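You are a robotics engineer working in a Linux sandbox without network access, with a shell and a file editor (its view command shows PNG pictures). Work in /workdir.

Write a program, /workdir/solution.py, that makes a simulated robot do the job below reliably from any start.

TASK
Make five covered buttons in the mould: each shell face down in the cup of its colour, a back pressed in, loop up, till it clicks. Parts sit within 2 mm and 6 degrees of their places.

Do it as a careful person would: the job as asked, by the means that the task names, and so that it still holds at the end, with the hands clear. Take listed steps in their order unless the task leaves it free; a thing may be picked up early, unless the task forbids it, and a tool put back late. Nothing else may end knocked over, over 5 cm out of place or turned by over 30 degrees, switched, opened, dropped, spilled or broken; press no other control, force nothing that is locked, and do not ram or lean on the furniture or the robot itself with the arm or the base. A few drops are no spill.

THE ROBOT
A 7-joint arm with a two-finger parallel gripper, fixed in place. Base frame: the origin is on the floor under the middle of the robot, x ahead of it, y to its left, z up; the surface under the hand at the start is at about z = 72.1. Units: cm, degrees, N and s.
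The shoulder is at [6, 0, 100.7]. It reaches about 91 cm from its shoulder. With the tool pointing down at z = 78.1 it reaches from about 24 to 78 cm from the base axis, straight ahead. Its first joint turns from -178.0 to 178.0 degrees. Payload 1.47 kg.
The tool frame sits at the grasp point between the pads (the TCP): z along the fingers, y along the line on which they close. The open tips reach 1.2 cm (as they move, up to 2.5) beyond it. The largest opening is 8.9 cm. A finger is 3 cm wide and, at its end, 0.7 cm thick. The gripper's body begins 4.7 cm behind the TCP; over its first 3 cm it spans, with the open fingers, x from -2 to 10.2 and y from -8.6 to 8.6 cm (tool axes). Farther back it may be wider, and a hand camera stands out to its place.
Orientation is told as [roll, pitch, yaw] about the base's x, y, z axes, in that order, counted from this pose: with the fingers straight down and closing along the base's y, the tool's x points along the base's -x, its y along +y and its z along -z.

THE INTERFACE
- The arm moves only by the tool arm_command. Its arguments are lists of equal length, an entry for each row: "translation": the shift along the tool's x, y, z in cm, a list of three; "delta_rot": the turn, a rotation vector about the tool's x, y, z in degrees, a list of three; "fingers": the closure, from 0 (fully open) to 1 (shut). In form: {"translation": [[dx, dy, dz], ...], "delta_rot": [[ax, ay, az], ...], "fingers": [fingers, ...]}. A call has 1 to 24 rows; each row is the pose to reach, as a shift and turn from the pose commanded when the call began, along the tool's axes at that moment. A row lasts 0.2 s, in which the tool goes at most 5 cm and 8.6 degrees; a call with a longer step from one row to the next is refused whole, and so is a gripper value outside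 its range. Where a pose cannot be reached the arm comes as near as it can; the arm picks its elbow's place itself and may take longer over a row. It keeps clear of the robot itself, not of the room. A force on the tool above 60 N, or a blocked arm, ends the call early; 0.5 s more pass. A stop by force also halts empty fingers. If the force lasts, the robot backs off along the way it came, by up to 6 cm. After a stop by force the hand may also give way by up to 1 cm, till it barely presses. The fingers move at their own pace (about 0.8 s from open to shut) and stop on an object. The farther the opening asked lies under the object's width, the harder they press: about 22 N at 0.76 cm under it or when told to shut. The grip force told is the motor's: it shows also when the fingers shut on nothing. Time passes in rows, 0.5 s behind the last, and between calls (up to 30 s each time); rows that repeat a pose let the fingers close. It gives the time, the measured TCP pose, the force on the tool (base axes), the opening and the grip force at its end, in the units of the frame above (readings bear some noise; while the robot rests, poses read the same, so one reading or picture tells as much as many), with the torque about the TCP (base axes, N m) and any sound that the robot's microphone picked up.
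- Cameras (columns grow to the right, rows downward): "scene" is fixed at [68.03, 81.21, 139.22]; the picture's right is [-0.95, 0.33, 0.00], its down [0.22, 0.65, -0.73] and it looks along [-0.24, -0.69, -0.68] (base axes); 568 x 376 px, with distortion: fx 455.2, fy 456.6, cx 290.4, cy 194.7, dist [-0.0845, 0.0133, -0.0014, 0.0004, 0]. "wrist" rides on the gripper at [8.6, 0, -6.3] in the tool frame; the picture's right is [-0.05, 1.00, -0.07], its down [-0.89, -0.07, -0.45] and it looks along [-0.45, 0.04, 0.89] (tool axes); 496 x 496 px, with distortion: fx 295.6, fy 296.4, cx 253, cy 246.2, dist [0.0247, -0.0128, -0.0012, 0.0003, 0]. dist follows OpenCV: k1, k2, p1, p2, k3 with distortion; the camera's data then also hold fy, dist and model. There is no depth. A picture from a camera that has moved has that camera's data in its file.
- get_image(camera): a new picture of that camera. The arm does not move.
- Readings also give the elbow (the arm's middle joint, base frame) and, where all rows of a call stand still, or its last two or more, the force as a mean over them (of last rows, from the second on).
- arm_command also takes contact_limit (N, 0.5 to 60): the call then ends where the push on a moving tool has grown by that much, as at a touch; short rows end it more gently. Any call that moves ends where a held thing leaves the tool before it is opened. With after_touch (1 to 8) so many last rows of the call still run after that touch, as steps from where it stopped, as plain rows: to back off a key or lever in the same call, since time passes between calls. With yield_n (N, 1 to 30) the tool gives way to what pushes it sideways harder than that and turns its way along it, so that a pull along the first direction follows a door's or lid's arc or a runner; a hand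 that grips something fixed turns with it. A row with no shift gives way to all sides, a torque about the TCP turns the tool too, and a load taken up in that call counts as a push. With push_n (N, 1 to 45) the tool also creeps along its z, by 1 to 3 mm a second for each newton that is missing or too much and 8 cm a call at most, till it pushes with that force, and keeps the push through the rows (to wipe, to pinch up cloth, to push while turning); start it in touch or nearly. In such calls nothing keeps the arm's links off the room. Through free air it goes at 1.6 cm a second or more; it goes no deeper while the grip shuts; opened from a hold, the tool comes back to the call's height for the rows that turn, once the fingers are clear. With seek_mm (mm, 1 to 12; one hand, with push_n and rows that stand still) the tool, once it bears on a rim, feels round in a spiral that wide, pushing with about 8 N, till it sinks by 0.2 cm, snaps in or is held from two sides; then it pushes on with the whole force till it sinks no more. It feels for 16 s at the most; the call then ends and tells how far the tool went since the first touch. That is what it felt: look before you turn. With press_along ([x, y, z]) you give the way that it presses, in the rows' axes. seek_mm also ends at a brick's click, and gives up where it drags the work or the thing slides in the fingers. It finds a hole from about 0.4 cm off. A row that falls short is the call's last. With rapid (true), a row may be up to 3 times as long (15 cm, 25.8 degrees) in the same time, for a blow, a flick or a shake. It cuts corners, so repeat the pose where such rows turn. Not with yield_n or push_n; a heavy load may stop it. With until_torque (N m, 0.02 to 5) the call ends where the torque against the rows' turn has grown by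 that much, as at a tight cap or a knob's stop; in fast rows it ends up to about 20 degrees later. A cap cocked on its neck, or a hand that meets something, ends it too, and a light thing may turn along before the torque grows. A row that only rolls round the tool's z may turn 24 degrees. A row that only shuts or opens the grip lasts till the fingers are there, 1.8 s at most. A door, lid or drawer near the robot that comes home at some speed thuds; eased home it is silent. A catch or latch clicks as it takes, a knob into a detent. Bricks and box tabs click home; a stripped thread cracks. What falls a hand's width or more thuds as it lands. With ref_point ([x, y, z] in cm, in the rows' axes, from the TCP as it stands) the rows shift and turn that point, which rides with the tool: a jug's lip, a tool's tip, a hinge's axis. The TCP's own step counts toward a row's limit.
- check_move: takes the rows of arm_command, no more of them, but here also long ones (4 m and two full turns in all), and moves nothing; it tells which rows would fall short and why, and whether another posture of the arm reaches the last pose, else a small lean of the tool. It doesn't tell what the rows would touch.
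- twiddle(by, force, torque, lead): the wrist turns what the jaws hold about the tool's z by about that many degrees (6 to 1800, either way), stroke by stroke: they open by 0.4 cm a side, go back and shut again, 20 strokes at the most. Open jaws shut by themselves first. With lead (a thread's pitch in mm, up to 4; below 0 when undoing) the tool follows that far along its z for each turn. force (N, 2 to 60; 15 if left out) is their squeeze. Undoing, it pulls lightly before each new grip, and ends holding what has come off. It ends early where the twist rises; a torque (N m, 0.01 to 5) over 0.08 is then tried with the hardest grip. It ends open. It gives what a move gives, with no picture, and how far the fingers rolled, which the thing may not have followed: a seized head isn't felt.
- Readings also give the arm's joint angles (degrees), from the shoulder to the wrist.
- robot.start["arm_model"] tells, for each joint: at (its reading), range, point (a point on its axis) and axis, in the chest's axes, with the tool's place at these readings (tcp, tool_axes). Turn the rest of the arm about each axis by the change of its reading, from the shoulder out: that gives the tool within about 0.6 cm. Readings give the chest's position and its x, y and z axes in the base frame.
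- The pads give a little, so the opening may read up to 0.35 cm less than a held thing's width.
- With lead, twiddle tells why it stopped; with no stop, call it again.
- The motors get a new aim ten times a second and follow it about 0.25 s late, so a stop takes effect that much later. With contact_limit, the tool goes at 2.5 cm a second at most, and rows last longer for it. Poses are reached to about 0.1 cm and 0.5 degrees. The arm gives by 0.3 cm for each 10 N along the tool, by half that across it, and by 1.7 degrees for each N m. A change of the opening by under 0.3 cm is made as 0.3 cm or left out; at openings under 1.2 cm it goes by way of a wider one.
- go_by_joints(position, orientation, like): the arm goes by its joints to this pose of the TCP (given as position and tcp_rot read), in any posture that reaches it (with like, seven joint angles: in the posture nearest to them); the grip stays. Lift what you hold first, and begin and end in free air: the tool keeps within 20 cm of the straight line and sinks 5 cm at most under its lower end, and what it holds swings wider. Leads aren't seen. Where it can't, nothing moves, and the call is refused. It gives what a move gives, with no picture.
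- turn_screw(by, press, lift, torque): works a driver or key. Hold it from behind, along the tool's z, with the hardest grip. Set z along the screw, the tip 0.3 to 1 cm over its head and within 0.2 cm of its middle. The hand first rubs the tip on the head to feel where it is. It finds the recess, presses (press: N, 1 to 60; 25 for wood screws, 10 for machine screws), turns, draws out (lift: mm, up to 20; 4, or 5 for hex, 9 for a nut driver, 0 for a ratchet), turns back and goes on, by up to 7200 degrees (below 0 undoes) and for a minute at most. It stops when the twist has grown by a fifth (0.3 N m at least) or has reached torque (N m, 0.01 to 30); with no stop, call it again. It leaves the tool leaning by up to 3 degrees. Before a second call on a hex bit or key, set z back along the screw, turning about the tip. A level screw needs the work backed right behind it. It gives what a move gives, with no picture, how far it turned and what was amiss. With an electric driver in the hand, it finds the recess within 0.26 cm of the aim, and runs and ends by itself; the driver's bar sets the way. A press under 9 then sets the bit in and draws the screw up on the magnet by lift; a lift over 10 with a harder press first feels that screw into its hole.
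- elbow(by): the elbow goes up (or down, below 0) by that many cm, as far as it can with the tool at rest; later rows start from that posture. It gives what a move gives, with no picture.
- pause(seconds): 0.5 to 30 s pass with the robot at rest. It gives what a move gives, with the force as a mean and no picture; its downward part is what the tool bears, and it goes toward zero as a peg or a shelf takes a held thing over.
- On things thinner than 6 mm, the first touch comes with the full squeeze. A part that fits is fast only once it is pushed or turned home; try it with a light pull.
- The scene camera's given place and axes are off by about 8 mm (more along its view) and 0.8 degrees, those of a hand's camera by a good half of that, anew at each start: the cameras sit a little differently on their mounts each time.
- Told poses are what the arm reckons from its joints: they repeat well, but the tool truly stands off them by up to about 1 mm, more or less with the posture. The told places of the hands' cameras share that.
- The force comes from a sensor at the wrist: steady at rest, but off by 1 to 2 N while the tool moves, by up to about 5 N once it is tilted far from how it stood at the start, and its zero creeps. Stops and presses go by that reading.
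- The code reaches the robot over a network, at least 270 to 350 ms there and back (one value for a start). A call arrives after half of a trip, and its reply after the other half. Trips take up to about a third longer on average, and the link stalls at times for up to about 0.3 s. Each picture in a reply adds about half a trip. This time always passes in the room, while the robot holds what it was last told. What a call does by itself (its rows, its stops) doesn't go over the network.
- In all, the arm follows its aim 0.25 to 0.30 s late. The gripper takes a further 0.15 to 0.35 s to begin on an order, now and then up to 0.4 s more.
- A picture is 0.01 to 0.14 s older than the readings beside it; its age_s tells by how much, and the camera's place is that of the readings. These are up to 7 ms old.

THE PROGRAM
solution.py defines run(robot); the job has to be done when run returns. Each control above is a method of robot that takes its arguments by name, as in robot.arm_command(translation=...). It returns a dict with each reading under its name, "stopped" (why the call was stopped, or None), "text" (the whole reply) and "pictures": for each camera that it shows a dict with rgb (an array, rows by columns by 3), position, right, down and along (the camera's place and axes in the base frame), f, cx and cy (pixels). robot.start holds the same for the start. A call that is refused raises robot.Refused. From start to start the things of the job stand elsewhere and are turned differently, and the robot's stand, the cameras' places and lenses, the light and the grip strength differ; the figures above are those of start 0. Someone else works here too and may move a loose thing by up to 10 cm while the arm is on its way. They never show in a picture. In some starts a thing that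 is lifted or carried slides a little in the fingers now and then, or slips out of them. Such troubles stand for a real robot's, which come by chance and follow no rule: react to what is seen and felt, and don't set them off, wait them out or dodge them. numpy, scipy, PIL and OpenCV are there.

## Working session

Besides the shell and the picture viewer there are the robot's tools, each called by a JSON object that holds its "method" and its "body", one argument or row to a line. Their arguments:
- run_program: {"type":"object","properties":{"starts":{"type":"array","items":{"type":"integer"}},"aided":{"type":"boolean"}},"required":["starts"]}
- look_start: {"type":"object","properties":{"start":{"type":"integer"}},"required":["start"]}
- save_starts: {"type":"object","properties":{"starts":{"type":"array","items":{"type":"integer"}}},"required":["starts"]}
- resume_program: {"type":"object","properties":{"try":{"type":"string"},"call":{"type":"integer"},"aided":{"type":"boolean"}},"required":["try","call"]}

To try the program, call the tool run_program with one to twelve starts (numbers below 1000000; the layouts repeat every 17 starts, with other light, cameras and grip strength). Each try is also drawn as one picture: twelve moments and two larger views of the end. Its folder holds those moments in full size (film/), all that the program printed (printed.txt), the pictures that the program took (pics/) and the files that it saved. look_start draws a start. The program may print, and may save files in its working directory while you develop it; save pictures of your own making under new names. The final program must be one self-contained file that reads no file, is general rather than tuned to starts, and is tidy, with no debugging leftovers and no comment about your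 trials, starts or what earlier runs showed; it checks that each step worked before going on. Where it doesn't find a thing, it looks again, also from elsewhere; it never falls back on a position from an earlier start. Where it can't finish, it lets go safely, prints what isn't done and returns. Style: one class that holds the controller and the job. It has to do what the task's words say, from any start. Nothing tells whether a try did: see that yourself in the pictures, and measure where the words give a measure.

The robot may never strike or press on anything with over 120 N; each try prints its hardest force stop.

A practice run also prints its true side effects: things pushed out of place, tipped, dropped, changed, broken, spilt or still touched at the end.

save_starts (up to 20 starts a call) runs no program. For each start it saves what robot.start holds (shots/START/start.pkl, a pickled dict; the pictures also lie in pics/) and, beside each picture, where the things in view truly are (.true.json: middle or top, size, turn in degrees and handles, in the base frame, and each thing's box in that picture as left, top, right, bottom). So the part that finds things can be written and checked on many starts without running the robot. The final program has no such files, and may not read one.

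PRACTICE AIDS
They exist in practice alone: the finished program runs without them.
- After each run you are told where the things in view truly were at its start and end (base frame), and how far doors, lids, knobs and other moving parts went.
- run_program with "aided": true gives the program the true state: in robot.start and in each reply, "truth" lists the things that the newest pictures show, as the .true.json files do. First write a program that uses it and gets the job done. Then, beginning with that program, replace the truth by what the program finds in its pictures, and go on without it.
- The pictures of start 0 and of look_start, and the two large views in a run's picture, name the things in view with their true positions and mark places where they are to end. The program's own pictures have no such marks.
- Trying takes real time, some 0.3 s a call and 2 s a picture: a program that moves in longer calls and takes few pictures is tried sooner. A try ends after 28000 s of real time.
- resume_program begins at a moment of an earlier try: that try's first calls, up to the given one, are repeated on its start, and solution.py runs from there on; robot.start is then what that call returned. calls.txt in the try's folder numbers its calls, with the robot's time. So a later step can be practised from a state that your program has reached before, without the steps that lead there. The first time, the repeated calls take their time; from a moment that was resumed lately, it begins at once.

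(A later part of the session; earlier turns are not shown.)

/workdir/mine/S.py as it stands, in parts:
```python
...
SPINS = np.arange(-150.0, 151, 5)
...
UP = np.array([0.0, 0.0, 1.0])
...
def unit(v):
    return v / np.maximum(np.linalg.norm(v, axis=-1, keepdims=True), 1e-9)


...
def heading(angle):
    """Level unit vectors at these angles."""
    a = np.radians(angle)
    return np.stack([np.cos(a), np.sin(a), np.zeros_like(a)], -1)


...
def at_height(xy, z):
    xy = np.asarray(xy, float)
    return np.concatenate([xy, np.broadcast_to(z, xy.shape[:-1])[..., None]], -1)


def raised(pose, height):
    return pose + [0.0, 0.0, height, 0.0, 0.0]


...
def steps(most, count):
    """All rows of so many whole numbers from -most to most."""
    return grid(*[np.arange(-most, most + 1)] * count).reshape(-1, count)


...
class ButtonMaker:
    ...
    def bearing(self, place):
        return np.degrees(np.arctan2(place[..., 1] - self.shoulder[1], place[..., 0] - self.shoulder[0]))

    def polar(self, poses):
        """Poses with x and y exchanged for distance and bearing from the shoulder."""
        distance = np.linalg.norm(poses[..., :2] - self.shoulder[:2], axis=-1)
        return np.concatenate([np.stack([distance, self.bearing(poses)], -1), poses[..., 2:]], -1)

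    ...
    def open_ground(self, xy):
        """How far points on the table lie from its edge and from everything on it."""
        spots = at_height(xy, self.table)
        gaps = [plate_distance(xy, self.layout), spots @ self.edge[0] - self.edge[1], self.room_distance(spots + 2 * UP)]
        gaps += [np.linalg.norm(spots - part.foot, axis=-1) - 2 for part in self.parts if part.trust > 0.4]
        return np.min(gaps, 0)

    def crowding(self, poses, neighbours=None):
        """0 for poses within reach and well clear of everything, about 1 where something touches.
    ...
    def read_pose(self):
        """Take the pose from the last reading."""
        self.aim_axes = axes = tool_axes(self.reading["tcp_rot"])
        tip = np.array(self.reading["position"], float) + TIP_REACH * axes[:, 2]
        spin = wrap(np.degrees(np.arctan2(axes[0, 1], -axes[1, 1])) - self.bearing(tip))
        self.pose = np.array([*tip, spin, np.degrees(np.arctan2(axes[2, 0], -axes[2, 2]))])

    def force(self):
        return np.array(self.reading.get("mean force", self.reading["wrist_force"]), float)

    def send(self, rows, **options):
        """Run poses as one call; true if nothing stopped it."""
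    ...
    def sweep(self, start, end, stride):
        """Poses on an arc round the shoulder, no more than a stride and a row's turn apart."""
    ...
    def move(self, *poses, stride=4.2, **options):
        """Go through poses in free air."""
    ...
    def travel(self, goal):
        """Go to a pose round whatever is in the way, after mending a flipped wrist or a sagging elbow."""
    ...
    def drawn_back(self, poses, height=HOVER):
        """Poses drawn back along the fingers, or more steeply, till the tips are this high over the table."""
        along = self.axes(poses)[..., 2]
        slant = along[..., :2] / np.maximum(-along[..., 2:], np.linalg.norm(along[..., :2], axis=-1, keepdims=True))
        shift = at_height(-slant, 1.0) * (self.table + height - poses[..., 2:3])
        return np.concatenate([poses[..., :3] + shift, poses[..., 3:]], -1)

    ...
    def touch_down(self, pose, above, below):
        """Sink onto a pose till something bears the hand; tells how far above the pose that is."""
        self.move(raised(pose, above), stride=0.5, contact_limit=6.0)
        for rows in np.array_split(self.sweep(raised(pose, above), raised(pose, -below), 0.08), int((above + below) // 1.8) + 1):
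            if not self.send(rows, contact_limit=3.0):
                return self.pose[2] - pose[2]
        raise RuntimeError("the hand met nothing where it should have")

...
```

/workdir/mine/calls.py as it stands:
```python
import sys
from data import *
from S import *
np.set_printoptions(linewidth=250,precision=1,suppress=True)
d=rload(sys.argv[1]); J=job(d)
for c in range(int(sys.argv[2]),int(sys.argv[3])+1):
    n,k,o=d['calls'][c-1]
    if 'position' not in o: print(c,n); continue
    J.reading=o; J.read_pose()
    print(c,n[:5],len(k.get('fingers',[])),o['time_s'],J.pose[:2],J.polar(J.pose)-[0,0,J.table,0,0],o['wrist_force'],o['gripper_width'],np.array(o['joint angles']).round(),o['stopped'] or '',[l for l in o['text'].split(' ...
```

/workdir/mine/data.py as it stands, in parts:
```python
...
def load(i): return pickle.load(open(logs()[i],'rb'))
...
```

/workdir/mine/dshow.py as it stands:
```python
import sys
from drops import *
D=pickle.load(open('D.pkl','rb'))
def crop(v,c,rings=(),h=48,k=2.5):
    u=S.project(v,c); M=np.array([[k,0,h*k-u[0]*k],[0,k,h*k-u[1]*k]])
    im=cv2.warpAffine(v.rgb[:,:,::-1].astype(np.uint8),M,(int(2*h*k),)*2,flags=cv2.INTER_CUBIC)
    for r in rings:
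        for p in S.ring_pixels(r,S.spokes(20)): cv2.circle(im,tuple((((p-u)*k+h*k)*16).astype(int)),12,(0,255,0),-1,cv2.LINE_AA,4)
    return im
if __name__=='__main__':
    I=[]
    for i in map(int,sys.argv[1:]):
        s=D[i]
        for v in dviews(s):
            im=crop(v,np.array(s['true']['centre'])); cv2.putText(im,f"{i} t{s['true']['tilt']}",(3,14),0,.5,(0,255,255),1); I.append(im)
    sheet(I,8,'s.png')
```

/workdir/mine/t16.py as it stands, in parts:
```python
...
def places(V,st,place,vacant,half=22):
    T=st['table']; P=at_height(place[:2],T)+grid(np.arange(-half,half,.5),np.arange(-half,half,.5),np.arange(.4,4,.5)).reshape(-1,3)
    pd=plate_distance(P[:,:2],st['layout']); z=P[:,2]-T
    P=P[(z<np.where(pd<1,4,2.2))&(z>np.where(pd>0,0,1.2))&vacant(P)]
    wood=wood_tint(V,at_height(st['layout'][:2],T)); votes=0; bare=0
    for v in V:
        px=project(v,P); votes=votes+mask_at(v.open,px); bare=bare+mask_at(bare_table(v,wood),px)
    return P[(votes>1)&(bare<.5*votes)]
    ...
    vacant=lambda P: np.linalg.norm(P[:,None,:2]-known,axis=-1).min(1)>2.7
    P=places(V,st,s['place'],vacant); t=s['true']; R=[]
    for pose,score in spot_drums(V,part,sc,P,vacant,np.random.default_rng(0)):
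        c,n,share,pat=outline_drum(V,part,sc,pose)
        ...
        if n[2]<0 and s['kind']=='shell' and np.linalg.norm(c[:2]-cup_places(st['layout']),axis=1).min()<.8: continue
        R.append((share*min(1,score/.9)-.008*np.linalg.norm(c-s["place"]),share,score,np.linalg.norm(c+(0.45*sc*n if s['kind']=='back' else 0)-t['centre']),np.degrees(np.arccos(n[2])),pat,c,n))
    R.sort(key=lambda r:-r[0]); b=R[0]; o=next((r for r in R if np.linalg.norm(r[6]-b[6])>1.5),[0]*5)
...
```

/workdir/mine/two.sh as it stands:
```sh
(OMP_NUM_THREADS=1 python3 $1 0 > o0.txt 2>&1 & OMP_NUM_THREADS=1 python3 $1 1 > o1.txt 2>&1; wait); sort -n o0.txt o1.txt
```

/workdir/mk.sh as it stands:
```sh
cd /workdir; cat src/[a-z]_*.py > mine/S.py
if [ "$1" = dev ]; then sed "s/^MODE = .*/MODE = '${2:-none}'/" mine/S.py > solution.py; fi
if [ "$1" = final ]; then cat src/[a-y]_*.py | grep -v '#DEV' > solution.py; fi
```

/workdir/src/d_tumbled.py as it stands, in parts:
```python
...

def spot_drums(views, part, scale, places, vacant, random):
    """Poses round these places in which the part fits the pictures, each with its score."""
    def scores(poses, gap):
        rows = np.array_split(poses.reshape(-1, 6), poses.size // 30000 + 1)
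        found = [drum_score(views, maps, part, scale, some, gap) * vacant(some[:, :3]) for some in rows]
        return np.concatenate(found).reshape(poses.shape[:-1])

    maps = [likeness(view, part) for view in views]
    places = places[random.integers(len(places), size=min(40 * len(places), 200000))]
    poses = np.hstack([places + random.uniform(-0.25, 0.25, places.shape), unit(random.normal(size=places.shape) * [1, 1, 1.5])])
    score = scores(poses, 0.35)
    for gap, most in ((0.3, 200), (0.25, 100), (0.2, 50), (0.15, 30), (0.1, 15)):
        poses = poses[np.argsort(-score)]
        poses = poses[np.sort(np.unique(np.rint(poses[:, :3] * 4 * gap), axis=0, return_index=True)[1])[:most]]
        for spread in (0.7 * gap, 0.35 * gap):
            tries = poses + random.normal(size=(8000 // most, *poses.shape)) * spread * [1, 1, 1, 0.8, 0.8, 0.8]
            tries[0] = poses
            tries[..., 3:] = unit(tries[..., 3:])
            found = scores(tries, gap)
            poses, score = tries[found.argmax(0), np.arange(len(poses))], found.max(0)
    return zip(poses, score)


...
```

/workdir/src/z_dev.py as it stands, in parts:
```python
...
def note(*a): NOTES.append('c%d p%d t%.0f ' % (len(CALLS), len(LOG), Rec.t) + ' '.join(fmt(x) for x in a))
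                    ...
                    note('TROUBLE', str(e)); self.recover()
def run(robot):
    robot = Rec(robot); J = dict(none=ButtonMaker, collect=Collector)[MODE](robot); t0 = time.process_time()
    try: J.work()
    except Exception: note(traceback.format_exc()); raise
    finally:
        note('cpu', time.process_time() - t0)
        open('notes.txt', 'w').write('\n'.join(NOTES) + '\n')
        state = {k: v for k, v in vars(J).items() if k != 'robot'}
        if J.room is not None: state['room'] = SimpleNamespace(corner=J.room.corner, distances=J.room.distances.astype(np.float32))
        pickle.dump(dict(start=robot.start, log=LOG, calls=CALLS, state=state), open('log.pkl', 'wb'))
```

View /workdir/mine/s.png

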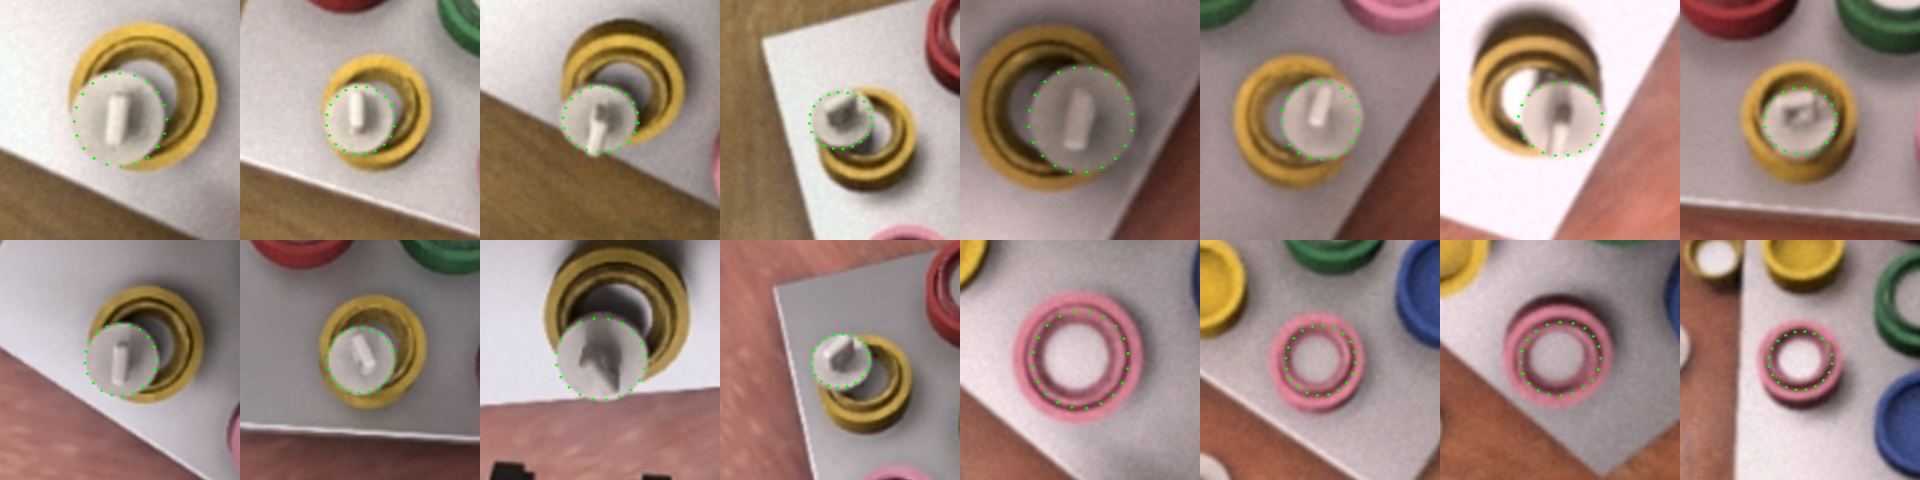

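```bash
cd /workdir && python3 - <<'E'
import sys; sys.path.insert(0,'mine'); from ed import *
sub('d_tumbled.py','* vacant(some[:, :3])','* chance(some)','places, vacant, random','places, chance, random','scores(poses, 0.35)','scores(poses, 0.25)',
'((0.3, 200), (0.25, 100), (0.2, 50), (0.15, 30), (0.1, 15))','((0.25, 500), (0.2, 200), (0.15, 80), (0.12, 30), (0.1, 15))','poses[:, :3] * 4 * gap','poses[:, :3] * 8 * gap','8000 // most','10000 // most')
E
sh mk.sh; cd mine; python3 - <<'E'
s=open('t16.py').read()
s=s.replace("    P=places(","    chance=lambda P: vacant(P)*(1-.012*np.linalg.norm(P[:,:3]-s['place'],axis=1).clip(0,20))*(.85+.15*np.abs(P[:,5]))\n    P=places(").replace("sc,P,vacant,np","sc,P,chance,np").replace('share*min(1,score/.9)-.008*np.linalg.norm(c-s["place"]),','share*min(1,score/.85),')
open('t16.py','w').write(s)
E
sh two.sh t16.py
```

```text
0 back large None 0.97 share 0.97 score 0.89 err 0.09 tilt 12/12 [None, 0.73] | next 0.31 0.53 0.50 err 8.9 t 68 7s 
1 back large None 0.82 share 0.82 score 0.88 err 0.14 tilt 16/15 [0.94, None] | next 0.31 0.44 0.60 err 3.2 t 70 7s 
2 back large None 0.86 share 0.90 score 0.81 err 0.10 tilt 2/0 [0.76, None] | next 0.30 0.48 0.52 err 8.3 t 120 6s 
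3 back small None 0.76 share 0.85 score 0.76 err 0.17 tilt 135/128 [0.15, None] | next 0.39 0.65 0.51 err 10.9 t 88 7s 
4 back small None 0.98 share 0.98 score 0.89 err 0.16 tilt 2/0 [None, 0.89] | next 0.33 0.51 0.55 err 5.0 t 28 7s 
5 back large None 0.91 share 0.91 score 0.86 err 0.14 tilt 144/139 [0.07, None] | next 0.39 0.54 0.60 err 4.3 t 83 7s 
6 back large None 0.93 share 0.93 score 0.85 err 0.15 tilt 143/139 [None, 0.1] | next 0.44 0.50 0.73 err 7.9 t 148 7s 
7 back large None 0.75 share 0.77 score 0.83 err 0.20 tilt 141/139 [0.11, None] | next 0.38 0.49 0.67 err 8.9 t 165 7s 
8 back small None 0.67 share 0.81 score 0.70 err 0.11 tilt 3/0 [None, 0.98] | next 0.39 0.52 0.64 err 11.2 t 161 6s 
9 back small None 0.94 share 0.94 score 0.85 err 0.12 tilt 6/0 [None, 0.98] | next 0.39 0.50 0.66 err 6.6 t 156 6s 
10 shell large red 0.66 share 0.66 score 0.95 err 0.14 tilt 3/0 [1.72, None] | next 0.46 0.52 0.76 err 2.8 t 39 13s 
11 shell large green 0.80 share 0.80 score 0.97 err 0.29 tilt 1/0 [None, 1.91] | next 0.31 0.42 0.62 err 1.9 t 60 13s 
12 shell large blue 0.84 share 0.84 score 0.98 err 0.25 tilt 4/0 [None, 1.89] | next 0.36 0.48 0.63 err 6.1 t 33 13s 
13 shell small yellow 0.69 share 0.69 score 1.02 err 0.18 tilt 2/0 [1.33, None] | next 0.32 0.36 0.74 err 4.5 t 7 13s 
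14 shell small pink 0.79 share 0.79 score 0.95 err 0.21 tilt 4/0 [None, 1.22] | next 0.30 0.48 0.53 err 9.8 t 117 13s 
15 shell large red 0.85 share 0.85 score 1.10 err 0.08 tilt 2/0 [1.82, None] | next 0.34 0.42 0.68 err 5.4 t 36 13s 
16 shell large green 0.81 share 0.81 score 1.04 err 0.13 tilt 28/28 [None, 1.65] | next 0.31 0.43 0.62 err 5.4 t 54 12s 
17 shell large blue 0.83 share 0.83 score 0.92 err 0.08 tilt 3/0 [None, 1.93] | next 0.30 0.38 0.67 err 5.7 t 37 12s 
18 shell small yellow 0.77 share 0.77 score 1.07 err 0.09 tilt 27/26 [None, 1.24] | next 0.38 0.56 0.59 err 15.6 t 121 11s 
19 shell small pink 0.80 share 0.80 score 0.96 err 0.11 tilt 2/0 [None, 1.2] | next 0.51 0.61 0.71 err 1.7 t 50 11s 
20 shell large red 0.82 share 0.82 score 1.09 err 0.14 tilt 12/12 [1.77, None] | next 0.36 0.52 0.60 err 6.2 t 36 12s 
21 shell large green 0.84 share 0.84 score 1.03 err 0.05 tilt 1/0 [None, 1.72] | next 0.31 0.37 0.69 err 5.4 t 35 12s 
22 shell large blue 0.65 share 0.78 score 0.70 err 0.23 tilt 53/56 [0.92, None] | next 0.23 0.37 0.54 err 4.2 t 109 12s 
23 shell small yellow 0.80 share 0.80 score 1.02 err 0.13 tilt 35/33 [1.43, None] | next 0.29 0.32 0.75 err 4.5 t 12 12s 
24 shell small pink 0.71 share 0.81 score 0.74 err 0.15 tilt 170/170 [None, 0.36] | next 0.27 0.50 0.47 err 14.5 t 123 12s 
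25 back large None 0.39 share 0.59 score 0.57 err 18.34 tilt 157/90 [None, 0.03] | next 0.29 0.50 0.49 err 16.5 t 71 6s BAD
26 back large None 0.77 share 0.78 score 0.84 err 0.21 tilt 144/139 [0.18, None] | next 0.40 0.47 0.72 err 5.4 t 145 6s 
27 back large None 0.67 share 0.71 score 0.80 err 0.23 tilt 2/0 [None, 0.74] | next 0.44 0.53 0.71 err 6.1 t 157 6s 
28 back small None 0.51 share 0.59 score 0.74 err 0.26 tilt 12/25 [0.62, None] | next 0.33 0.46 0.61 err 6.5 t 165 6s BAD
29 back small None 0.75 share 0.79 score 0.81 err 0.15 tilt 2/0 [0.85, None] | next 0.45 0.59 0.65 err 14.9 t 168 6s 
30 back large None 0.83 share 0.89 score 0.79 err 0.10 tilt 1/0 [0.66, None] | next 0.40 0.63 0.54 err 14.1 t 53 6s 
31 back large None 1.00 share 1.00 score 0.91 err 0.07 tilt 2/0 [None, 0.72] | next 0.40 0.50 0.68 err 5.4 t 164 6s 
32 back large None 0.92 share 0.92 score 0.88 err 0.07 tilt 20/18 [0.77, None] | next 0.42 0.54 0.65 err 6.2 t 166 6s 
33 back small None 0.99 share 0.99 score 0.86 err 0.08 tilt 3/0 [0.7, None] | next 0.40 0.50 0.67 err 12.4 t 167 6s 
34 back small None 0.93 share 0.96 score 0.83 err 0.13 tilt 135/128 [None, 0.18] | next 0.40 0.54 0.63 err 5.4 t 87 6s 
35 shell large red 0.85 share 0.85 score 0.99 err 0.06 tilt 2/0 [None, 1.79] | next 0.34 0.41 0.70 err 5.8 t 20 13s 
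36 shell large green 0.86 share 0.86 score 1.01 err 0.04 tilt 2/0 [1.95, None] | next 0.29 0.45 0.55 err 2.1 t 91 12s 
37 shell large blue 0.85 share 0.85 score 0.97 err 0.08 tilt 1/0 [1.82, None] | next 0.26 0.44 0.50 err 2.7 t 96 12s 
38 shell small yellow 0.86 share 0.86 score 1.07 err 0.08 tilt 5/0 [1.29, None] | next 0.38 0.51 0.63 err 4.7 t 42 12s 
39 shell small pink 0.86 share 0.86 score 1.09 err 0.11 tilt 2/0 [None, 1.05] | next 0.21 0.35 0.50 err 5.1 t 148 12s 
40 back large None 0.95 share 0.95 score 0.88 err 0.05 tilt 1/0 [0.76, None] | next 0.40 0.57 0.59 err 6.8 t 156 6s 
41 back large None 0.95 share 0.95 score 0.90 err 0.09 tilt 1/0 [None, 0.58] | next 0.41 0.63 0.55 err 13.9 t 61 6s 
42 back large None 0.86 share 0.90 score 0.81 err 0.04 tilt 0/0 [None, 0.78] | next 0.51 0.77 0.56 err 16.8 t 47 6s 
43 back small None 0.84 share 0.90 score 0.79 err 0.05 tilt 3/0 [None, 0.86] | next 0.46 0.64 0.61 err 15.5 t 55 6s 
44 back small None 0.69 share 0.84 score 0.71 err 0.20 tilt 136/128 [None, 0.32] | next 0.42 0.55 0.65 err 11.9 t 146 6s 
45 back large None 0.81 share 0.84 score 0.82 err 0.06 tilt 1/0 [None, 0.5] | next 0.27 0.46 0.50 err 3.6 t 67 6s 
46 back large None 0.83 share 0.84 score 0.85 err 0.09 tilt 28/25 [0.56, None] | next 0.34 0.43 0.68 err 5.2 t 154 6s 
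47 back large None 0.70 share 0.70 score 0.87 err 0.04 tilt 15/15 [None, 0.62] | next 0.42 0.51 0.70 err 6.8 t 150 6s 
48 back small None 0.72 share 0.79 score 0.78 err 0.05 tilt 5/7 [None, 0.59] | next 0.32 0.42 0.65 err 1.6 t 38 7s 
49 back small None 0.92 share 0.92 score 0.86 err 0.09 tilt 1/0 [0.59, None] | next 0.41 0.57 0.60 err 6.9 t 151 6s 
50 shell large red 0.83 share 0.83 score 1.04 err 0.07 tilt 22/20 [None, 2.21] | next 0.32 0.42 0.65 err 1.9 t 73 13s 
51 shell large green 0.87 share 0.87 score 1.04 err 0.01 tilt 1/0 [1.52, None] | next 0.41 0.45 0.78 err 2.7 t 43 13s 
52 shell large blue 0.81 share 0.81 score 1.06 err 0.09 tilt 0/0 [1.9, None] | next 0.36 0.45 0.68 err 1.6 t 52 11s 
53 shell small yellow 0.81 share 0.81 score 1.04 err 0.08 tilt 31/31 [1.83, None] | next 0.31 0.33 0.80 err 4.4 t 17 12s 
54 shell small pink 0.73 share 0.73 score 0.91 err 0.07 tilt 14/11 [0.89, None] | next 0.37 0.51 0.62 err 1.8 t 84 12s 
55 back large None 0.99 share 0.99 score 0.88 err 0.13 tilt 0/0 [0.52, None] | next 0.34 0.58 0.50 err 8.8 t 65 6s 
56 back large None 1.00 share 1.00 score 0.88 err 0.15 tilt 1/0 [0.5, None] | next 0.34 0.48 0.59 err 10.0 t 158 6s 
57 back large None 0.90 share 0.97 score 0.78 err 0.19 tilt 144/139 [0.2, None] | next 0.40 0.46 0.75 err 10.7 t 158 6s 
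58 back small None 0.94 share 0.98 score 0.81 err 0.09 tilt 2/0 [None, 0.86] | next 0.49 0.60 0.69 err 18.3 t 175 6s 
59 back small None 0.82 share 0.87 score 0.81 err 0.10 tilt 135/128 [0.07, None] | next 0.40 0.50 0.67 err 12.2 t 166 6s 
```

```bash
cd /workdir && grep ' press ' runs/012_start36/notes.txt | awk '{c=substr($1,2)+0} (c>=352&&c<=373)||(c>=416&&c<=437)||(c>=245&&c<=253)' | cut -c1-100; cd mine; python3 calls.py 012_start36 352 373 | cut -c1-200 | grep -i stop;  python3 calls.py 012_start36 416 437 | cut -c1-300 | grep -i stop
```

```text
c245 p95 t459 press [0.00 0.00 0.00] [40.21 52.45 78.10] 0.49
c246 p95 t460 press [0.70 0.70 3.40] [40.18 52.40 78.08] 0.49
c247 p95 t462 press [0.39 0.23 8.37] [40.17 52.40 78.05] 0.49
c248 p95 t463 press [0.81 1.63 11.06] [40.15 52.36 78.04] 0.49
c249 p95 t465 press [0.24 0.09 16.10] [40.13 52.33 78.06] 0.49
c250 p95 t466 press [-0.08 -0.04 20.07] [40.15 52.32 78.05] 0.49
c251 p95 t468 press [0.67 1.01 23.49] [40.14 52.29 78.04] 0.49
c252 p95 t469 press [0.91 1.40 26.91] [40.12 52.33 77.91] 0.49
c352 p117 t654 press [0.00 0.00 0.00] [45.67 43.89 78.49] 0.43
c353 p117 t656 press [0.34 0.35 3.01] [45.65 43.83 78.49] 0.43
c354 p117 t657 press [-0.07 0.02 8.24] [45.67 43.80 78.48] 0.43
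c355 p117 t659 press [0.56 0.04 11.76] [45.61 43.75 78.45] 0.43
c356 p117 t660 press [-0.26 -0.02 16.97] [45.65 43.73 78.44] 0.43
c357 p117 t662 press [0.31 0.05 20.66] [45.66 43.70 78.43] 0.43
c358 p117 t664 press [0.10 -0.18 24.74] [45.67 43.68 78.44] 0.43
c359 p117 t665 press [0.57 -0.08 30.00] [45.63 43.66 78.43] 0.43
c360 p117 t666 press [0.35 -0.31 33.89] [45.62 43.65 78.43] 0.43
c361 p117 t668 press [0.00 -0.56 38.97] [45.64 43.65 78.42] 0.43
c362 p117 t670 press [0.46 0.18 42.53] [45.67 43.61 78.42] 0.43
c363 p117 t672 press [0.61 0.16 47.69] [45.68 43.56 78.49] 0.43
c364 p117 t673 press [-0.26 -0.06 5.86] [45.77 43.64 78.47] 0.43
c365 p117 t675 press [0.59 -0.05 9.34] [45.76 43.61 78.45] 0.43
c366 p117 t676 press [0.55 -0.14 13.16] [45.75 43.61 78.45] 0.43
c367 p117 t678 press [0.54 -0.07 18.25] [45.77 43.55 78.42] 0.43
c368 p117 t679 press [1.05 0.09 22.24] [45.77 43.47 78.42] 0.43
c369 p117 t681 press [0.95 -0.73 27.50] [45.79 43.46 78.42] 0.43
c370 p117 t682 press [0.74 -0.66 31.31] [45.79 43.45 78.41] 0.43
c371 p117 t684 press [0.47 -0.54 35.36] [45.79 43.46 78.40] 0.43
c416 p128 t769 press [0.00 0.00 0.00] [45.50 43.83 78.38] 0.57
c417 p128 t770 press [-0.01 -0.02 3.80] [45.49 43.81 78.37] 0.57
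c418 p128 t772 press [-0.35 -0.40 8.00] [45.50 43.81 78.36] 0.57
c419 p128 t774 press [0.22 -0.10 11.39] [45.47 43.79 78.35] 0.57
c420 p128 t775 press [-0.05 0.36 16.20] [45.42 43.70 78.35] 0.57
c421 p128 t776 press [-0.05 -0.25 20.32] [45.36 43.69 78.34] 0.57
c422 p128 t778 press [-0.74 -0.12 24.10] [45.38 43.70 78.33] 0.57
c423 p128 t780 press [-0.40 -0.44 29.03] [45.36 43.73 78.33] 0.57
c424 p128 t781 press [-0.52 0.31 32.83] [45.34 43.69 78.32] 0.57
c425 p128 t783 press [-0.24 -0.12 38.15] [45.31 43.66 78.31] 0.57
c426 p128 t784 press [-0.99 -0.01 42.15] [45.31 43.65 78.31] 0.57
c427 p128 t786 press [-0.58 -0.38 46.84] [45.32 43.68 78.40] 0.57
c428 p128 t788 press [0.22 0.27 4.28] [45.42 43.77 78.37] 0.57
c429 p128 t789 press [-0.52 -0.10 9.74] [45.42 43.81 78.35] 0.57
c430 p128 t791 press [-0.42 0.20 13.49] [45.40 43.81 78.34] 0.57
c431 p128 t792 press [-0.59 0.30 18.22] [45.37 43.81 78.34] 0.57
c432 p128 t794 press [-0.42 0.93 21.89] [45.32 43.80 78.35] 0.57
c433 p128 t795 press [-0.95 0.47 27.22] [45.29 43.83 78.34] 0.57
c434 p128 t797 press [-0.75 0.73 30.95] [45.27 43.83 78.33] 0.57
c435 p128 t798 press [-1.34 -0.35 36.46] [45.28 43.83 78.33] 0.57
352 arm_c 22 654.4 [45.7 43.9] [59.2 47.9  3.5 -0.3  0. ] [0.0, 0.0, 0.8] 0.43 [ 63.  38. -18.  98.  15.  47.  -9.] stopped in row 19: the force on the tool changed by as much as was asked; the comman
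363 arm_c 3 671.6 [45.8 43.7] [59.1 47.7  3.5 -0.3  3. ] [-1.3, -1.0, 2.8] 0.43 [ 63.  35. -17. 102.  15.  42. -10.] stopped in row 3: the arm was blocked; the commanded pose is now the measured one [
364 arm_c 3 673.0 [45.9 43.8] [59.2 47.6  3.5 -0.3  3.6] [-0.2, 0.1, 6.9] 0.43 [ 63.  35. -17. 102.  15.  41.  -9.]  ['stops so far: 1']
365 arm_c 3 674.6 [45.9 43.7] [59.2 47.6  3.5 -0.3  3.9] [0.6, -0.1, 10.3] 0.43 [ 63.  35. -17. 103.  15.  40.  -9.]  ['stops so far: 1']
366 arm_c 3 676.2 [45.9 43.7] [59.2 47.6  3.5 -0.3  4.2] [0.4, -0.1, 14.0] 0.43 [ 63.  35. -17. 103.  15.  40.  -9.]  ['stops so far: 1']
367 arm_c 3 677.7 [45.9 43.7] [59.2 47.6  3.5 -0.3  4.6] [0.8, 0.0, 19.1] 0.43 [ 63.  35. -17. 104.  15.  39. -10.]  ['stops so far: 1']
368 arm_c 3 679.3 [45.9 43.6] [59.1 47.5  3.5 -0.2  4.9] [1.2, -1.0, 23.3] 0.43 [ 63.  35. -17. 104.  15.  39. -10.]  ['stops so far: 1']
369 arm_c 3 680.8 [45.9 43.6] [59.1 47.5  3.5 -0.2  5.2] [0.6, -0.5, 28.7] 0.43 [ 63.  34. -17. 104.  15.  38. -10.]  ['stops so far: 1']
370 arm_c 3 682.4 [46.  43.6] [59.2 47.5  3.5 -0.2  5.5] [1.4, -1.2, 31.4] 0.43 [ 63.  34. -17. 105.  15.  38. -10.]  ['stops so far: 1']
371 arm_c 3 683.9 [46.  43.6] [59.2 47.5  3.5 -0.2  5.8] [0.9, -0.1, 35.9] 0.43 [ 63.  34. -17. 105.  16.  37. -10.]  ['stops so far: 1']
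372 arm_c 3 685.5 [46.  43.6] [59.2 47.5  3.5 -0.3  6.1] [0.7, -0.4, 41.1] 0.43 [ 63.  34. -17. 105.  16.  37. -10.]  ['stops so far: 1']
373 arm_c 8 688.0 [45.8 43.9] [59.2 47.8  3.5 -0.1  0.2] [0.4, -0.9, 2.2] 0.43 [ 62.  37. -17.  98.  14.  47.  -9.]  ['stops so far: 1']
416 arm_c 22 769.0 [45.5 43.8] [  59.    47.9    3.4 -103.8   -0.1] [0.3, -0.1, 0.7] 0.57 [ 46.  36.   2.  99.  -2.  46. 105.] stopped in row 18: the force on the tool changed by as much as was asked; the commanded pose now lies on the row's line, as far along as the tool got ['stops so far: 1', "st
417 arm_c 3 770.5 [45.5 43.8] [  59.    47.9    3.4 -103.8   -0.1] [0.3, -0.3, 5.0] 0.57 [ 46.  36.   2.  99.  -2.  45. 105.]  ['stops so far: 1']
418 arm_c 3 772.1 [45.5 43.8] [  59.    47.9    3.4 -103.8   -0.2] [0.0, -0.3, 8.7] 0.57 [ 46.  36.   2.  99.  -2.  45. 105.]  ['stops so far: 1']
419 arm_c 3 773.5 [45.5 43.8] [  59.    47.9    3.4 -103.9   -0.3] [0.4, -0.1, 11.9] 0.57 [ 46.  35.   2.  99.  -2.  44. 105.]  ['stops so far: 1']
420 arm_c 3 775.0 [45.5 43.7] [  58.9   47.9    3.4 -103.8   -0.3] [0.3, 0.0, 17.4] 0.57 [ 46.  35.   2. 100.  -2.  44. 105.]  ['stops so far: 1']
421 arm_c 3 776.5 [45.4 43.7] [  58.9   48.     3.4 -103.9   -0.4] [0.1, -0.3, 21.0] 0.57 [ 46.  35.   2. 100.  -2.  43. 105.]  ['stops so far: 1']
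422 arm_c 3 778.0 [45.4 43.8] [  58.9   48.     3.4 -103.9   -0.5] [-0.4, -0.1, 25.0] 0.57 [ 46.  35.   2. 101.  -2.  43. 105.]  ['stops so far: 1']
423 arm_c 3 779.6 [45.4 43.8] [  58.9   48.     3.4 -103.9   -0.5] [0.1, -0.3, 29.9] 0.57 [ 46.  35.   2. 101.  -2.  42. 105.]  ['stops so far: 1']
424 arm_c 3 781.1 [45.4 43.8] [  58.9   48.     3.4 -103.9   -0.7] [-0.3, 0.1, 33.6] 0.57 [ 46.  34.   2. 101.  -2.  42. 105.]  ['stops so far: 1']
425 arm_c 3 782.6 [45.4 43.7] [  58.9   48.     3.4 -103.9   -0.7] [-0.3, 0.0, 38.9] 0.57 [ 46.  34.   2. 102.  -2.  41. 105.]  ['stops so far: 1']
426 arm_c 3 784.1 [45.4 43.7] [  58.9   48.     3.4 -103.8   -0.9] [-0.7, -0.2, 42.9] 0.57 [ 46.  34.   2. 102.  -2.  41. 105.]  ['stops so far: 1']
427 arm_c 3 786.1 [45.4 43.8] [  58.9   48.     3.5 -103.9   -0.9] [-0.5, -0.8, 2.0] 0.57 [ 46.  34.   2. 103.  -1.  40. 105.] stopped in row 3: the arm was blocked; the commanded pose is now the measured one ['stops so far: 2', 'stopped in row 3: the arm was blocked; the commanded pose is now the m
428 arm_c 3 787.7 [45.4 43.8] [  58.9   48.     3.4 -103.9   -1.2] [0.5, -0.1, 5.4] 0.57 [ 46.  35.   2. 100.  -1.  44. 104.]  ['stops so far: 2']
429 arm_c 3 789.2 [45.4 43.9] [  59.    48.     3.4 -103.9   -1.3] [0.1, 0.1, 10.2] 0.57 [ 46.  35.   2. 100.  -1.  44. 104.]  ['stops so far: 2']
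430 arm_c 3 790.8 [45.4 43.9] [  59.    48.1    3.4 -103.9   -1.4] [-0.1, 0.3, 14.2] 0.57 [ 46.  35.   2. 100.  -0.  44. 104.]  ['stops so far: 2']
431 arm_c 3 792.3 [45.4 43.9] [  59.    48.1    3.4 -103.9   -1.5] [-0.4, 0.5, 19.0] 0.57 [ 46.  35.   2. 101.  -0.  43. 104.]  ['stops so far: 2']
432 arm_c 3 793.8 [45.3 43.9] [  58.9   48.1    3.4 -104.    -1.6] [-0.2, 0.9, 22.9] 0.57 [ 46.  35.   3. 101.  -0.  42. 104.]  ['stops so far: 2']
433 arm_c 3 795.4 [45.3 43.9] [  59.    48.1    3.4 -104.    -1.7] [-0.8, 0.5, 28.2] 0.57 [ 46.  35.   3. 101.  -0.  42. 104.]  ['stops so far: 2']
434 arm_c 3 796.8 [45.3 43.9] [  59.    48.2    3.4 -104.    -1.8] [-0.5, 0.5, 31.7] 0.57 [ 46.  34.   3. 102.  -0.  41. 104.]  ['stops so far: 2']
435 arm_c 3 798.4 [45.3 44. ] [  59.    48.2    3.4 -104.    -1.8] [-0.7, -0.2, 37.3] 0.57 [ 46.  34.   3. 102.  -0.  41. 104.]  ['stops so far: 2']
436 arm_c 3 800.0 [45.3 43.9] [  58.9   48.2    3.4 -104.    -2. ] [0.0, 0.6, 40.2] 0.57 [ 46.  34.   3. 103.  -0.  40. 104.]  ['stops so far: 2']
437 arm_c 8 802.5 [45.5 43.9] [  59.1   48.1    3.4 -103.8   -0.2] [-0.3, -0.4, 2.4] 0.57 [ 46.  36.   2.  98.  -1.  46. 104.]  ['stops so far: 2']
```

```bash
cd /workdir && python3 - <<'E'
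import glob,numpy as np
for f in sorted(glob.glob('runs/0[01]*/notes.txt')):
    out=[];cur=[]
    for l in open(f):
        w=l.replace('[',' ').replace(']',' ').split()
        if len(w)>3 and w[3]=='press': cur.append([float(x) for x in w[4:10]])
        elif cur and len(w)>3 and w[3]!='HEARD':
            c=np.array(cur); n=len(c)-1
            if n>1: out.append('%d:%.0f/%.0f(%.1f r%.0f)'%(n,c[-2,2],c[-1,2],c[-2,2]/(n-1),np.hypot(c[0,3]-6,c[0,4])))
            cur=[]
    if out: print(f[5:17],' '.join(out))
E
grep -n "blocked" runs/012_start36/calls.txt | cut -c1-400; python3 - <<'E'
import pickle
d=pickle.load(open('/workdir/runs/012_start36/log.pkl','rb'))
print(d['calls'][362][2]['text'])
E
```

```text
009_start0/n 2:5/7(5.5 r58) 5:17/20(4.3 r60) 3:9/11(4.5 r62) 3:10/12(4.8 r56)
009_start15/ 8:33/37(4.8 r54) 5:19/21(4.7 r57) 9:33/37(4.2 r60) 7:33/35(5.4 r50) 5:20/23(5.0 r53)
010_start18/ 5:18/23(4.5 r55) 5:20/22(5.0 r56) 6:22/26(4.5 r58) 5:19/24(4.8 r50) 4:14/18(4.8 r51)
010_start20/ 3:9/11(4.5 r60) 2:5/8(5.0 r63) 3:9/10(4.4 r66) 3:10/13(5.2 r57) 2:4/7(4.4 r60)
010_start22/ 3:9/11(4.6 r58) 2:4/9(4.0 r54) 2:4/9(4.5 r51) 2:4/9(4.3 r51) 2:5/10(4.8 r47)
010_start25/ 12:50/53(4.5 r52)
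010_start29/ 2:6/9(5.9 r57) 3:9/12(4.5 r57) 3:9/12(4.5 r59) 2:4/9(4.2 r53)
010_start31/ 2:4/9(4.2 r54) 2:4/8(4.4 r55) 2:5/10(4.5 r49)
011_start36/ 7:24/27(3.9 r63)
011_start37/ 10:37/37(4.1 r60) 11:38/39(3.8 r63) 9:29/32(3.7 r67) 9:35/37(4.4 r57) 9:32/35(4.0 r60)
011_start38/ 5:19/22(4.8 r54) 10:39/41(4.3 r56) 7:25/29(4.2 r59) 6:25/28(5.0 r50) 6:24/28(4.9 r53)
011_start40/ 9:33/36(4.1 r52) 7:28/26(4.7 r49) 6:27/29(5.4 r46) 4:16/19(5.4 r46) 4:17/23(5.8 r42)
011_start41/ 10:36/38(4.0 r62) 10:35/37(3.9 r64) 11:36/37(3.6 r66) 9:34/37(4.3 r57) 6:21/23(4.2 r59)
011_start42/ 4:13/17(4.5 r52) 4:14/19(4.8 r51) 4:14/17(4.7 r51) 5:21/26(5.2 r46)
011_start43/ 7:23/26(3.8 r62) 6:21/22(4.2 r60) 8:29/28(4.1 r59) 4:14/18(4.7 r56) 3:10/12(4.8 r54)
011_start44/ 3:11/14(5.3 r50) 2:3/8(3.3 r53) 3:9/11(4.4 r56) 2:4/10(4.1 r46) 2:4/9(3.5 r49)
011_start45/ 3:8/11(4.1 r59) 2:3/7(3.2 r59) 3:8/11(4.2 r59) 2:4/8(3.5 r53) 3:9/12(4.7 r53)
011_start47/ 7:29/32(4.9 r55) 6:22/25(4.5 r55) 5:18/21(4.5 r57) 4:16/20(5.3 r49) 3:7/10(3.3 r50)
011_start48/ 5:18/22(4.5 r54) 9:32/37(3.9 r55) 5:17/20(4.3 r57) 4:15/19(5.0 r49) 4:14/18(4.8 r50)
011_start50/ 8:26/29(3.8 r63) 6:19/21(3.9 r63) 7:23/25(3.8 r64) 4:13/16(4.3 r57) 6:22/25(4.4 r58)
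012_start36/ 7:23/27(3.9 r63) 4:11/13(3.8 r65) 6:21/24(4.3 r57) 19:31/35(1.7 r59) 19:31/36(1.7 r59)
012_start42/ 4:14/17(4.7 r52) 4:14/17(4.6 r51) 5:19/23(4.7 r51) 5:21/26(5.1 r46) 5:21/26(5.2 r46)
time_s: 671.6
position: [45.68, 43.56, 78.49]
tcp_rot: [-0.4, 3.0, -132.7]
wrist_force: [-1.3, -1.0, 2.8]
mean force: [0.61, 0.16, 48.49]
moment: [-0.08, 0.05, -0.02]
gripper_width: 0.43
grasp_force: 26.2
joint angles: [62.8, 35.4, -17.2, 101.8, 15.3, 42.0, -9.7]
elbow: [16.99, 18.0, 121.7]
joints allow a turn about the tool's z of: [210.0, -210.0]
chest position: [0.0, -0.01, 100.7]
chest axes: [[1.0, 0.0, 0.0001], [0.0, 1.0, 0.0001], [-0.0001, -0.0001, 1.0]]
stops so far: 1
stopped in row 3: the arm was blocked; the commanded pose is now the measured one
```

```bash
cd /workdir && python3 - <<'E'
import sys; sys.path.insert(0,'mine'); from ed import *
sub('z_dev.py','def run(robot):','''class Probe(ButtonMaker):
    def make_buttons(self):
        self.opening = 0.6
        def spot_at(r0, r1):
            xy = self.layout[:2] + steps(20, 2) * 2.0; sp = at_height(xy, self.table); r = self.polar(sp)[:, 0]
            return sp[(self.open_ground(xy) - 100 * ((r < r0) | (r > r1))).argmax()]
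        p = np.array([*spot_at(66, 68), 0, 0])
        for mode in range(3):
            self.travel(self.drawn_back(p)); self.touch_down(p, 1, 1)
            start, idle = self.pose, self.force(); inward = -heading(self.bearing(start))
            for k in range((16, 9, 0)[mode]):
                push = self.force() - idle
                step = 0.35 * (0.5 * inward - UP) + (0.015 * push * [1, 1, 0]).clip(-0.15, 0.15)
                ok = self.send([self.pose + [*step, 0, 0]] * 3)
                note('step', k + 1, self.force() - idle, self.reading['position'], self.reading['stopped'])
                if not ok: break
            if mode:
                for f in ((38, 42, 45) if mode == 1 else (10, 20, 30, 38, 45)):
                    ok = self.send([self.pose] * 8, push_n=f, press_along=(unit(0.5 * inward - UP) @ self.aim_axes).tolist())
                    note('push', f, self.force() - idle, self.reading['wrist_force'], self.reading['position'], self.reading['tcp_rot'], self.reading['text'].split('chest axes')[1])
                    if not ok: break
            self.send(self.sweep(self.pose, start, 0.5)); note('back', self.force() - idle, self.reading['position'], self.reading['stopped'])
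            for _ in range(2):
                self.send(self.sweep(self.pose, raised(self.pose, 3), 0.5)); note('up', self.force() - idle, self.reading['position'], self.reading['stopped'], self.pose)
            self.read_pose()
        s = spot_at(48, 58); note('spot', s, self.open_ground(s[:2]))
        for lean in (-35, -40, -45, -50, 60, 65, 70, 75):
            poses = np.array([[*s + [0, 0, 1.5], spin, lean] for spin in SPINS]); c = self.crowding(poses, self.parts)
            p = poses[c.argmin()]
            try:
                self.travel(raised(p, 7))
                note('lean', p, c.min(), self.reading['joint angles'])
                note('touch', lean, 1.5 + self.touch_down(p, 4, 1.8))
            except RuntimeError as e: note('ERR', str(e))
            self.read_pose(); self.move(raised(self.pose, 7))
def run(robot):''','collect=Collector','collect=Collector, probe=Probe')
E
sh mk.sh dev probe
```

```text
(no output)
```

{"method": "run_program", "body": {
  "starts": [11],
  "aided": true
}}

```text
start 11: the program crashed; ended at 184 s after 85 calls; force stops 0; side effects: none; picture: runs/014_start11/film.png
truly, at the start (base frame, cm): red button shell middle [34.2, 55.7, 72.1], turned 118.0 degrees; green button shell middle [42.5, 18.2, 72.1], turned 0.0 degrees; blue button shell middle [51.8, 48.5, 72.1], turned 43.0 degrees; yellow button shell middle [50.7, 5.5, 72.1], turned -26.0 degrees; pink button shell middle [48.2, 38.8, 72.1], turned 58.0 degrees; large button back middle [48.0, 18.6, 72.3], turned 103.0 degrees; large button back middle [59.5, 0.0, 72.3], turned 10.0 degrees; large button back middle [70.0, 0.4, 72.3], turned -106.0 degrees; small button back middle [62.5, 7.8, 72.3], turned 78.0 degrees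; small button back middle [65.9, 10.4, 72.3], turned -116.0 degrees; button mould middle [56.5, 23.7, 72.7], turned -65.0 degrees
truly, at the end (base frame, cm): red button shell middle [34.2, 55.7, 72.1], turned 118.0 degrees; green button shell middle [42.5, 18.2, 72.1], turned 0.0 degrees; blue button shell middle [51.8, 48.5, 72.1], turned 43.0 degrees; yellow button shell middle [50.7, 5.5, 72.1], turned -26.0 degrees; pink button shell middle [48.2, 38.8, 72.1], turned 58.0 degrees; large button back middle [48.0, 18.6, 72.3], turned 103.0 degrees; large button back middle [59.5, 0.0, 72.3], turned 10.0 degrees; large button back middle [70.0, 0.4, 72.3], turned -106.0 degrees; small button back middle [62.5, 7.8, 72.3], turned 78.0 degrees; small button back middle [65.9, 10.4, 72.3], turned -116.0 degrees; small green basket middle [89.5, 7.4, 74.5], turned 119.0 degrees; button mould middle [56.5, 23.7, 72.7], turned -65.0 degrees
Traceback (most recent call last):
  File "solution.py", line 1320, in run
    try: J.work()
         ~~~~~~^^
  File "solution.py", line 1222, in work
    self.make_buttons()
    ~~~~~~~~~~~~~~~~~^^
  File "solution.py", line 1308, in make_buttons
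    s = spot_at(48, 58); note('spot', s, self.open_ground(s[:2]))
                                         ~~~~~~~~~~~~~~~~^^^^^^^
  File "solution.py", line 664, in open_ground
    gaps = [plate_distance(xy, self.layout), spots @ self.edge[0] - self.edge[1], self.room_distance(spots + 2 * UP)]
                                                                                  ~~~~~~~~~~~~~~~~~~^^^^^^^^^^^^^^^^
  File "solution.py", line 659, in room_distance
    return ndimage.map_coordinates(self.room.distances, cells, order=1, mode="nearest")
           ~~~~~~~~~~~~~~~~~~~~~~~^^^^^^^^^^^^^^^^^^^^^^^^^^^^^^^^^^^^^^^^^^^^^^^^^^^^^
RuntimeError: input and output rank must be > 0
```

```bash
cd /workdir && grep -v ' best \| track \| stock ' runs/014_start11/notes.txt | cut -c1-330
```

```text
c26 p12 t38 calibrate 10 12 [-0.31 0.08 0.56 0.31 -0.47 -0.26 71.79 56.23 23.89 294.85 0.95] 0.76
c33 p15 t60 elbow 3.06 [2.80 26.70 25.40 105.50 -14.20 51.00 -0.20]
c35 p16 t66 calibrate 14 16 [-0.15 -0.25 1.03 0.14 -0.53 -0.16 71.24 56.40 23.85 294.66 0.96] 0.78
c36 p16 t71 elbow 3.14 [5.30 29.80 22.30 106.70 -15.30 46.50 -119.70]
c39 p16 t80 table 71.47 [-0.30 0.00 0.50]
c40 p16 t81 calibrate 14 16 [-0.15 -0.08 0.80 0.32 -0.53 -0.18 71.47 56.40 23.85 294.68 0.96] 0.76
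c45 p16 t105 step 1 [0.22 0.11 3.08] [72.37 -12.13 73.79] None
c46 p16 t106 step 2 [0.94 -0.19 6.81] [72.36 -12.13 73.80] None
c47 p16 t108 step 3 [0.99 0.33 10.13] [72.35 -12.13 73.80] None
c48 p16 t110 step 4 [1.60 -0.20 14.22] [72.34 -12.12 73.81] None
c49 p16 t111 step 5 [1.56 0.32 18.29] [72.34 -12.12 73.81] None
c50 p16 t113 step 6 [2.32 -0.35 21.52] [72.33 -12.12 73.82] None
c51 p16 t114 step 7 [0.87 -0.36 26.21] [72.32 -12.11 73.82] None
c52 p16 t116 step 8 [0.68 0.21 30.01] [72.32 -12.12 73.82] None
c53 p16 t117 step 9 [0.93 -0.24 34.60] [72.31 -12.11 73.82] None
c54 p16 t119 step 10 [1.42 0.22 37.91] [72.35 -12.15 73.84] stopped in row 3: the arm was blocked (hand on something outside); the commanded pose is now the measured one
c55 p16 t120 back [-0.60 0.20 1.40] [72.38 -12.15 73.80] None
c56 p16 t123 up [-0.30 -0.10 -1.00] [72.36 -12.16 76.75] None [72.37 -12.14 74.30 -0.24 -0.10]
c57 p16 t125 up [-0.60 -0.10 -0.80] [72.30 -12.15 79.71] None [72.37 -12.14 77.30 -0.24 -0.10]
c62 p16 t136 step 1 [-0.04 -0.01 3.00] [72.37 -12.17 73.78] None
c63 p16 t138 step 2 [0.83 0.04 6.69] [72.36 -12.18 73.78] None
c64 p16 t139 step 3 [0.16 0.41 10.94] [72.35 -12.19 73.78] None
c65 p16 t141 step 4 [1.85 0.00 14.11] [72.34 -12.18 73.79] None
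c66 p16 t142 step 5 [0.73 -0.01 18.59] [72.34 -12.18 73.79] None
c67 p16 t144 step 6 [2.26 -0.03 21.53] [72.32 -12.18 73.80] None
c68 p16 t146 step 7 [0.88 0.04 26.31] [72.32 -12.17 73.80] None
c69 p16 t147 step 8 [2.42 0.04 29.63] [72.30 -12.15 73.83] None
c70 p16 t149 step 9 [1.52 0.00 34.43] [72.30 -12.15 73.83] None
c71 p16 t152 push 38 [2.18 -0.09 39.38] [-1.40 0.50 2.70] [72.34 -12.19 73.85] [-0.10 1.80 169.50] : [[1.0, 0.0, 0.0001], [0.0, 1.0, 0.0], [-0.0001, 0.0, 1.0]] | stops so far: 2 | stopped in row 8: the arm was blocked (hand on something outside); the commanded pose is now the measured one
c72 p16 t153 back [-1.10 0.30 2.10] [72.29 -12.16 73.81] None
c73 p16 t155 up [0.20 0.50 -0.60] [72.33 -12.16 76.66] None [72.37 -12.17 74.28 0.28 -0.10]
c74 p16 t157 up [0.00 0.40 -0.90] [72.35 -12.16 79.76] None [72.37 -12.17 77.28 0.28 -0.10]
c79 p16 t170 push 10 [1.72 0.32 8.50] [1.70 0.40 10.50] [72.36 -12.08 73.83] [-0.10 0.80 170.00] : [[1.0, 0.0, 0.0002], [0.0, 1.0, 0.0], [-0.0002, 0.0, 1.0]] | stops so far: 2
c80 p16 t172 push 20 [2.81 -0.13 17.81] [3.60 -0.50 20.90] [72.33 -12.07 73.84] [0.00 1.50 170.00] : [[1.0, 0.0, 0.0004], [0.0, 1.0, -0.0001], [-0.0004, 0.0001, 1.0]] | stops so far: 2
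c81 p16 t175 push 30 [4.24 -0.18 28.10] [4.20 -0.20 31.60] [72.29 -12.07 73.85] [-0.10 2.10 170.00] : [[1.0, 0.0, 0.0007], [0.0, 1.0, -0.0001], [-0.0007, 0.0001, 1.0]] | stops so far: 2
c82 p16 t178 push 38 [5.42 -0.43 37.08] [-1.90 0.40 3.10] [72.24 -12.04 73.86] [0.00 2.50 170.00] : [[1.0, 0.0, 0.0001], [0.0, 1.0, 0.0], [-0.0001, 0.0, 1.0]] | stops so far: 3 | stopped in row 8: the arm was blocked (hand on something outside); the commanded pose is now the measured one
c83 p16 t179 back [-1.30 0.30 1.30] [72.48 -12.08 73.81] None
c84 p16 t181 up [0.00 0.20 -0.80] [72.45 -12.10 76.73] None [72.39 -12.08 74.31 0.30 0.20]
c85 p16 t184 up [-0.40 0.30 -1.00] [72.46 -12.07 79.75] None [72.39 -12.08 77.31 0.30 0.20]
c85 p16 t184 Traceback (most recent call last): |   File "solution.py", line 1320, in run |     try: J.work() |          ~~~~~~^^ |   File "solution.py", line 1222, in work |     self.make_buttons() |     ~~~~~~~~~~~~~~~~~^^ |   File "solution.py", line 1308, in make_buttons |     s = spot_at(48, 58); note('spot', s, self.open_g
c85 p16 t184 cpu 19.45
```

```bash
cd /workdir && python3 - <<'E'
import sys; sys.path.insert(0,'mine'); from ed import *
sub('z_dev.py',"for mode in range(3):","for mode in range(5):","range((16, 9, 0)[mode])","range(7)",", self.open_ground(s[:2]))",")")
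cut('z_dev.py',"            if mode:\n","            self.send(self.sweep(self.pose, start","""            k = [(1, 2, 3, 4, 5, 6, 6, 6, 6), (1, 2, 3, 4, 5, 6) + (6,) * 16, (2, 4, 6, 6, 6, 6, 4, 2, 0), (1, 2, 3, 4, 4, 4, 4), (0,) * 20][mode]
            step = 0.35 * ((mode != 3) * 0.5 * inward - UP)
            self.send([self.pose + [*(step * i), 0, 0] for i in k], **({'push_n': 45} if mode == 4 else {}))
            note('push', mode, self.force() - idle, self.reading['wrist_force'], self.reading['position'], self.reading['tcp_rot'], self.reading['text'].split('chest axes')[1][60:])
""")
E
sh mk.sh dev probe
```

```text
(no output)
```

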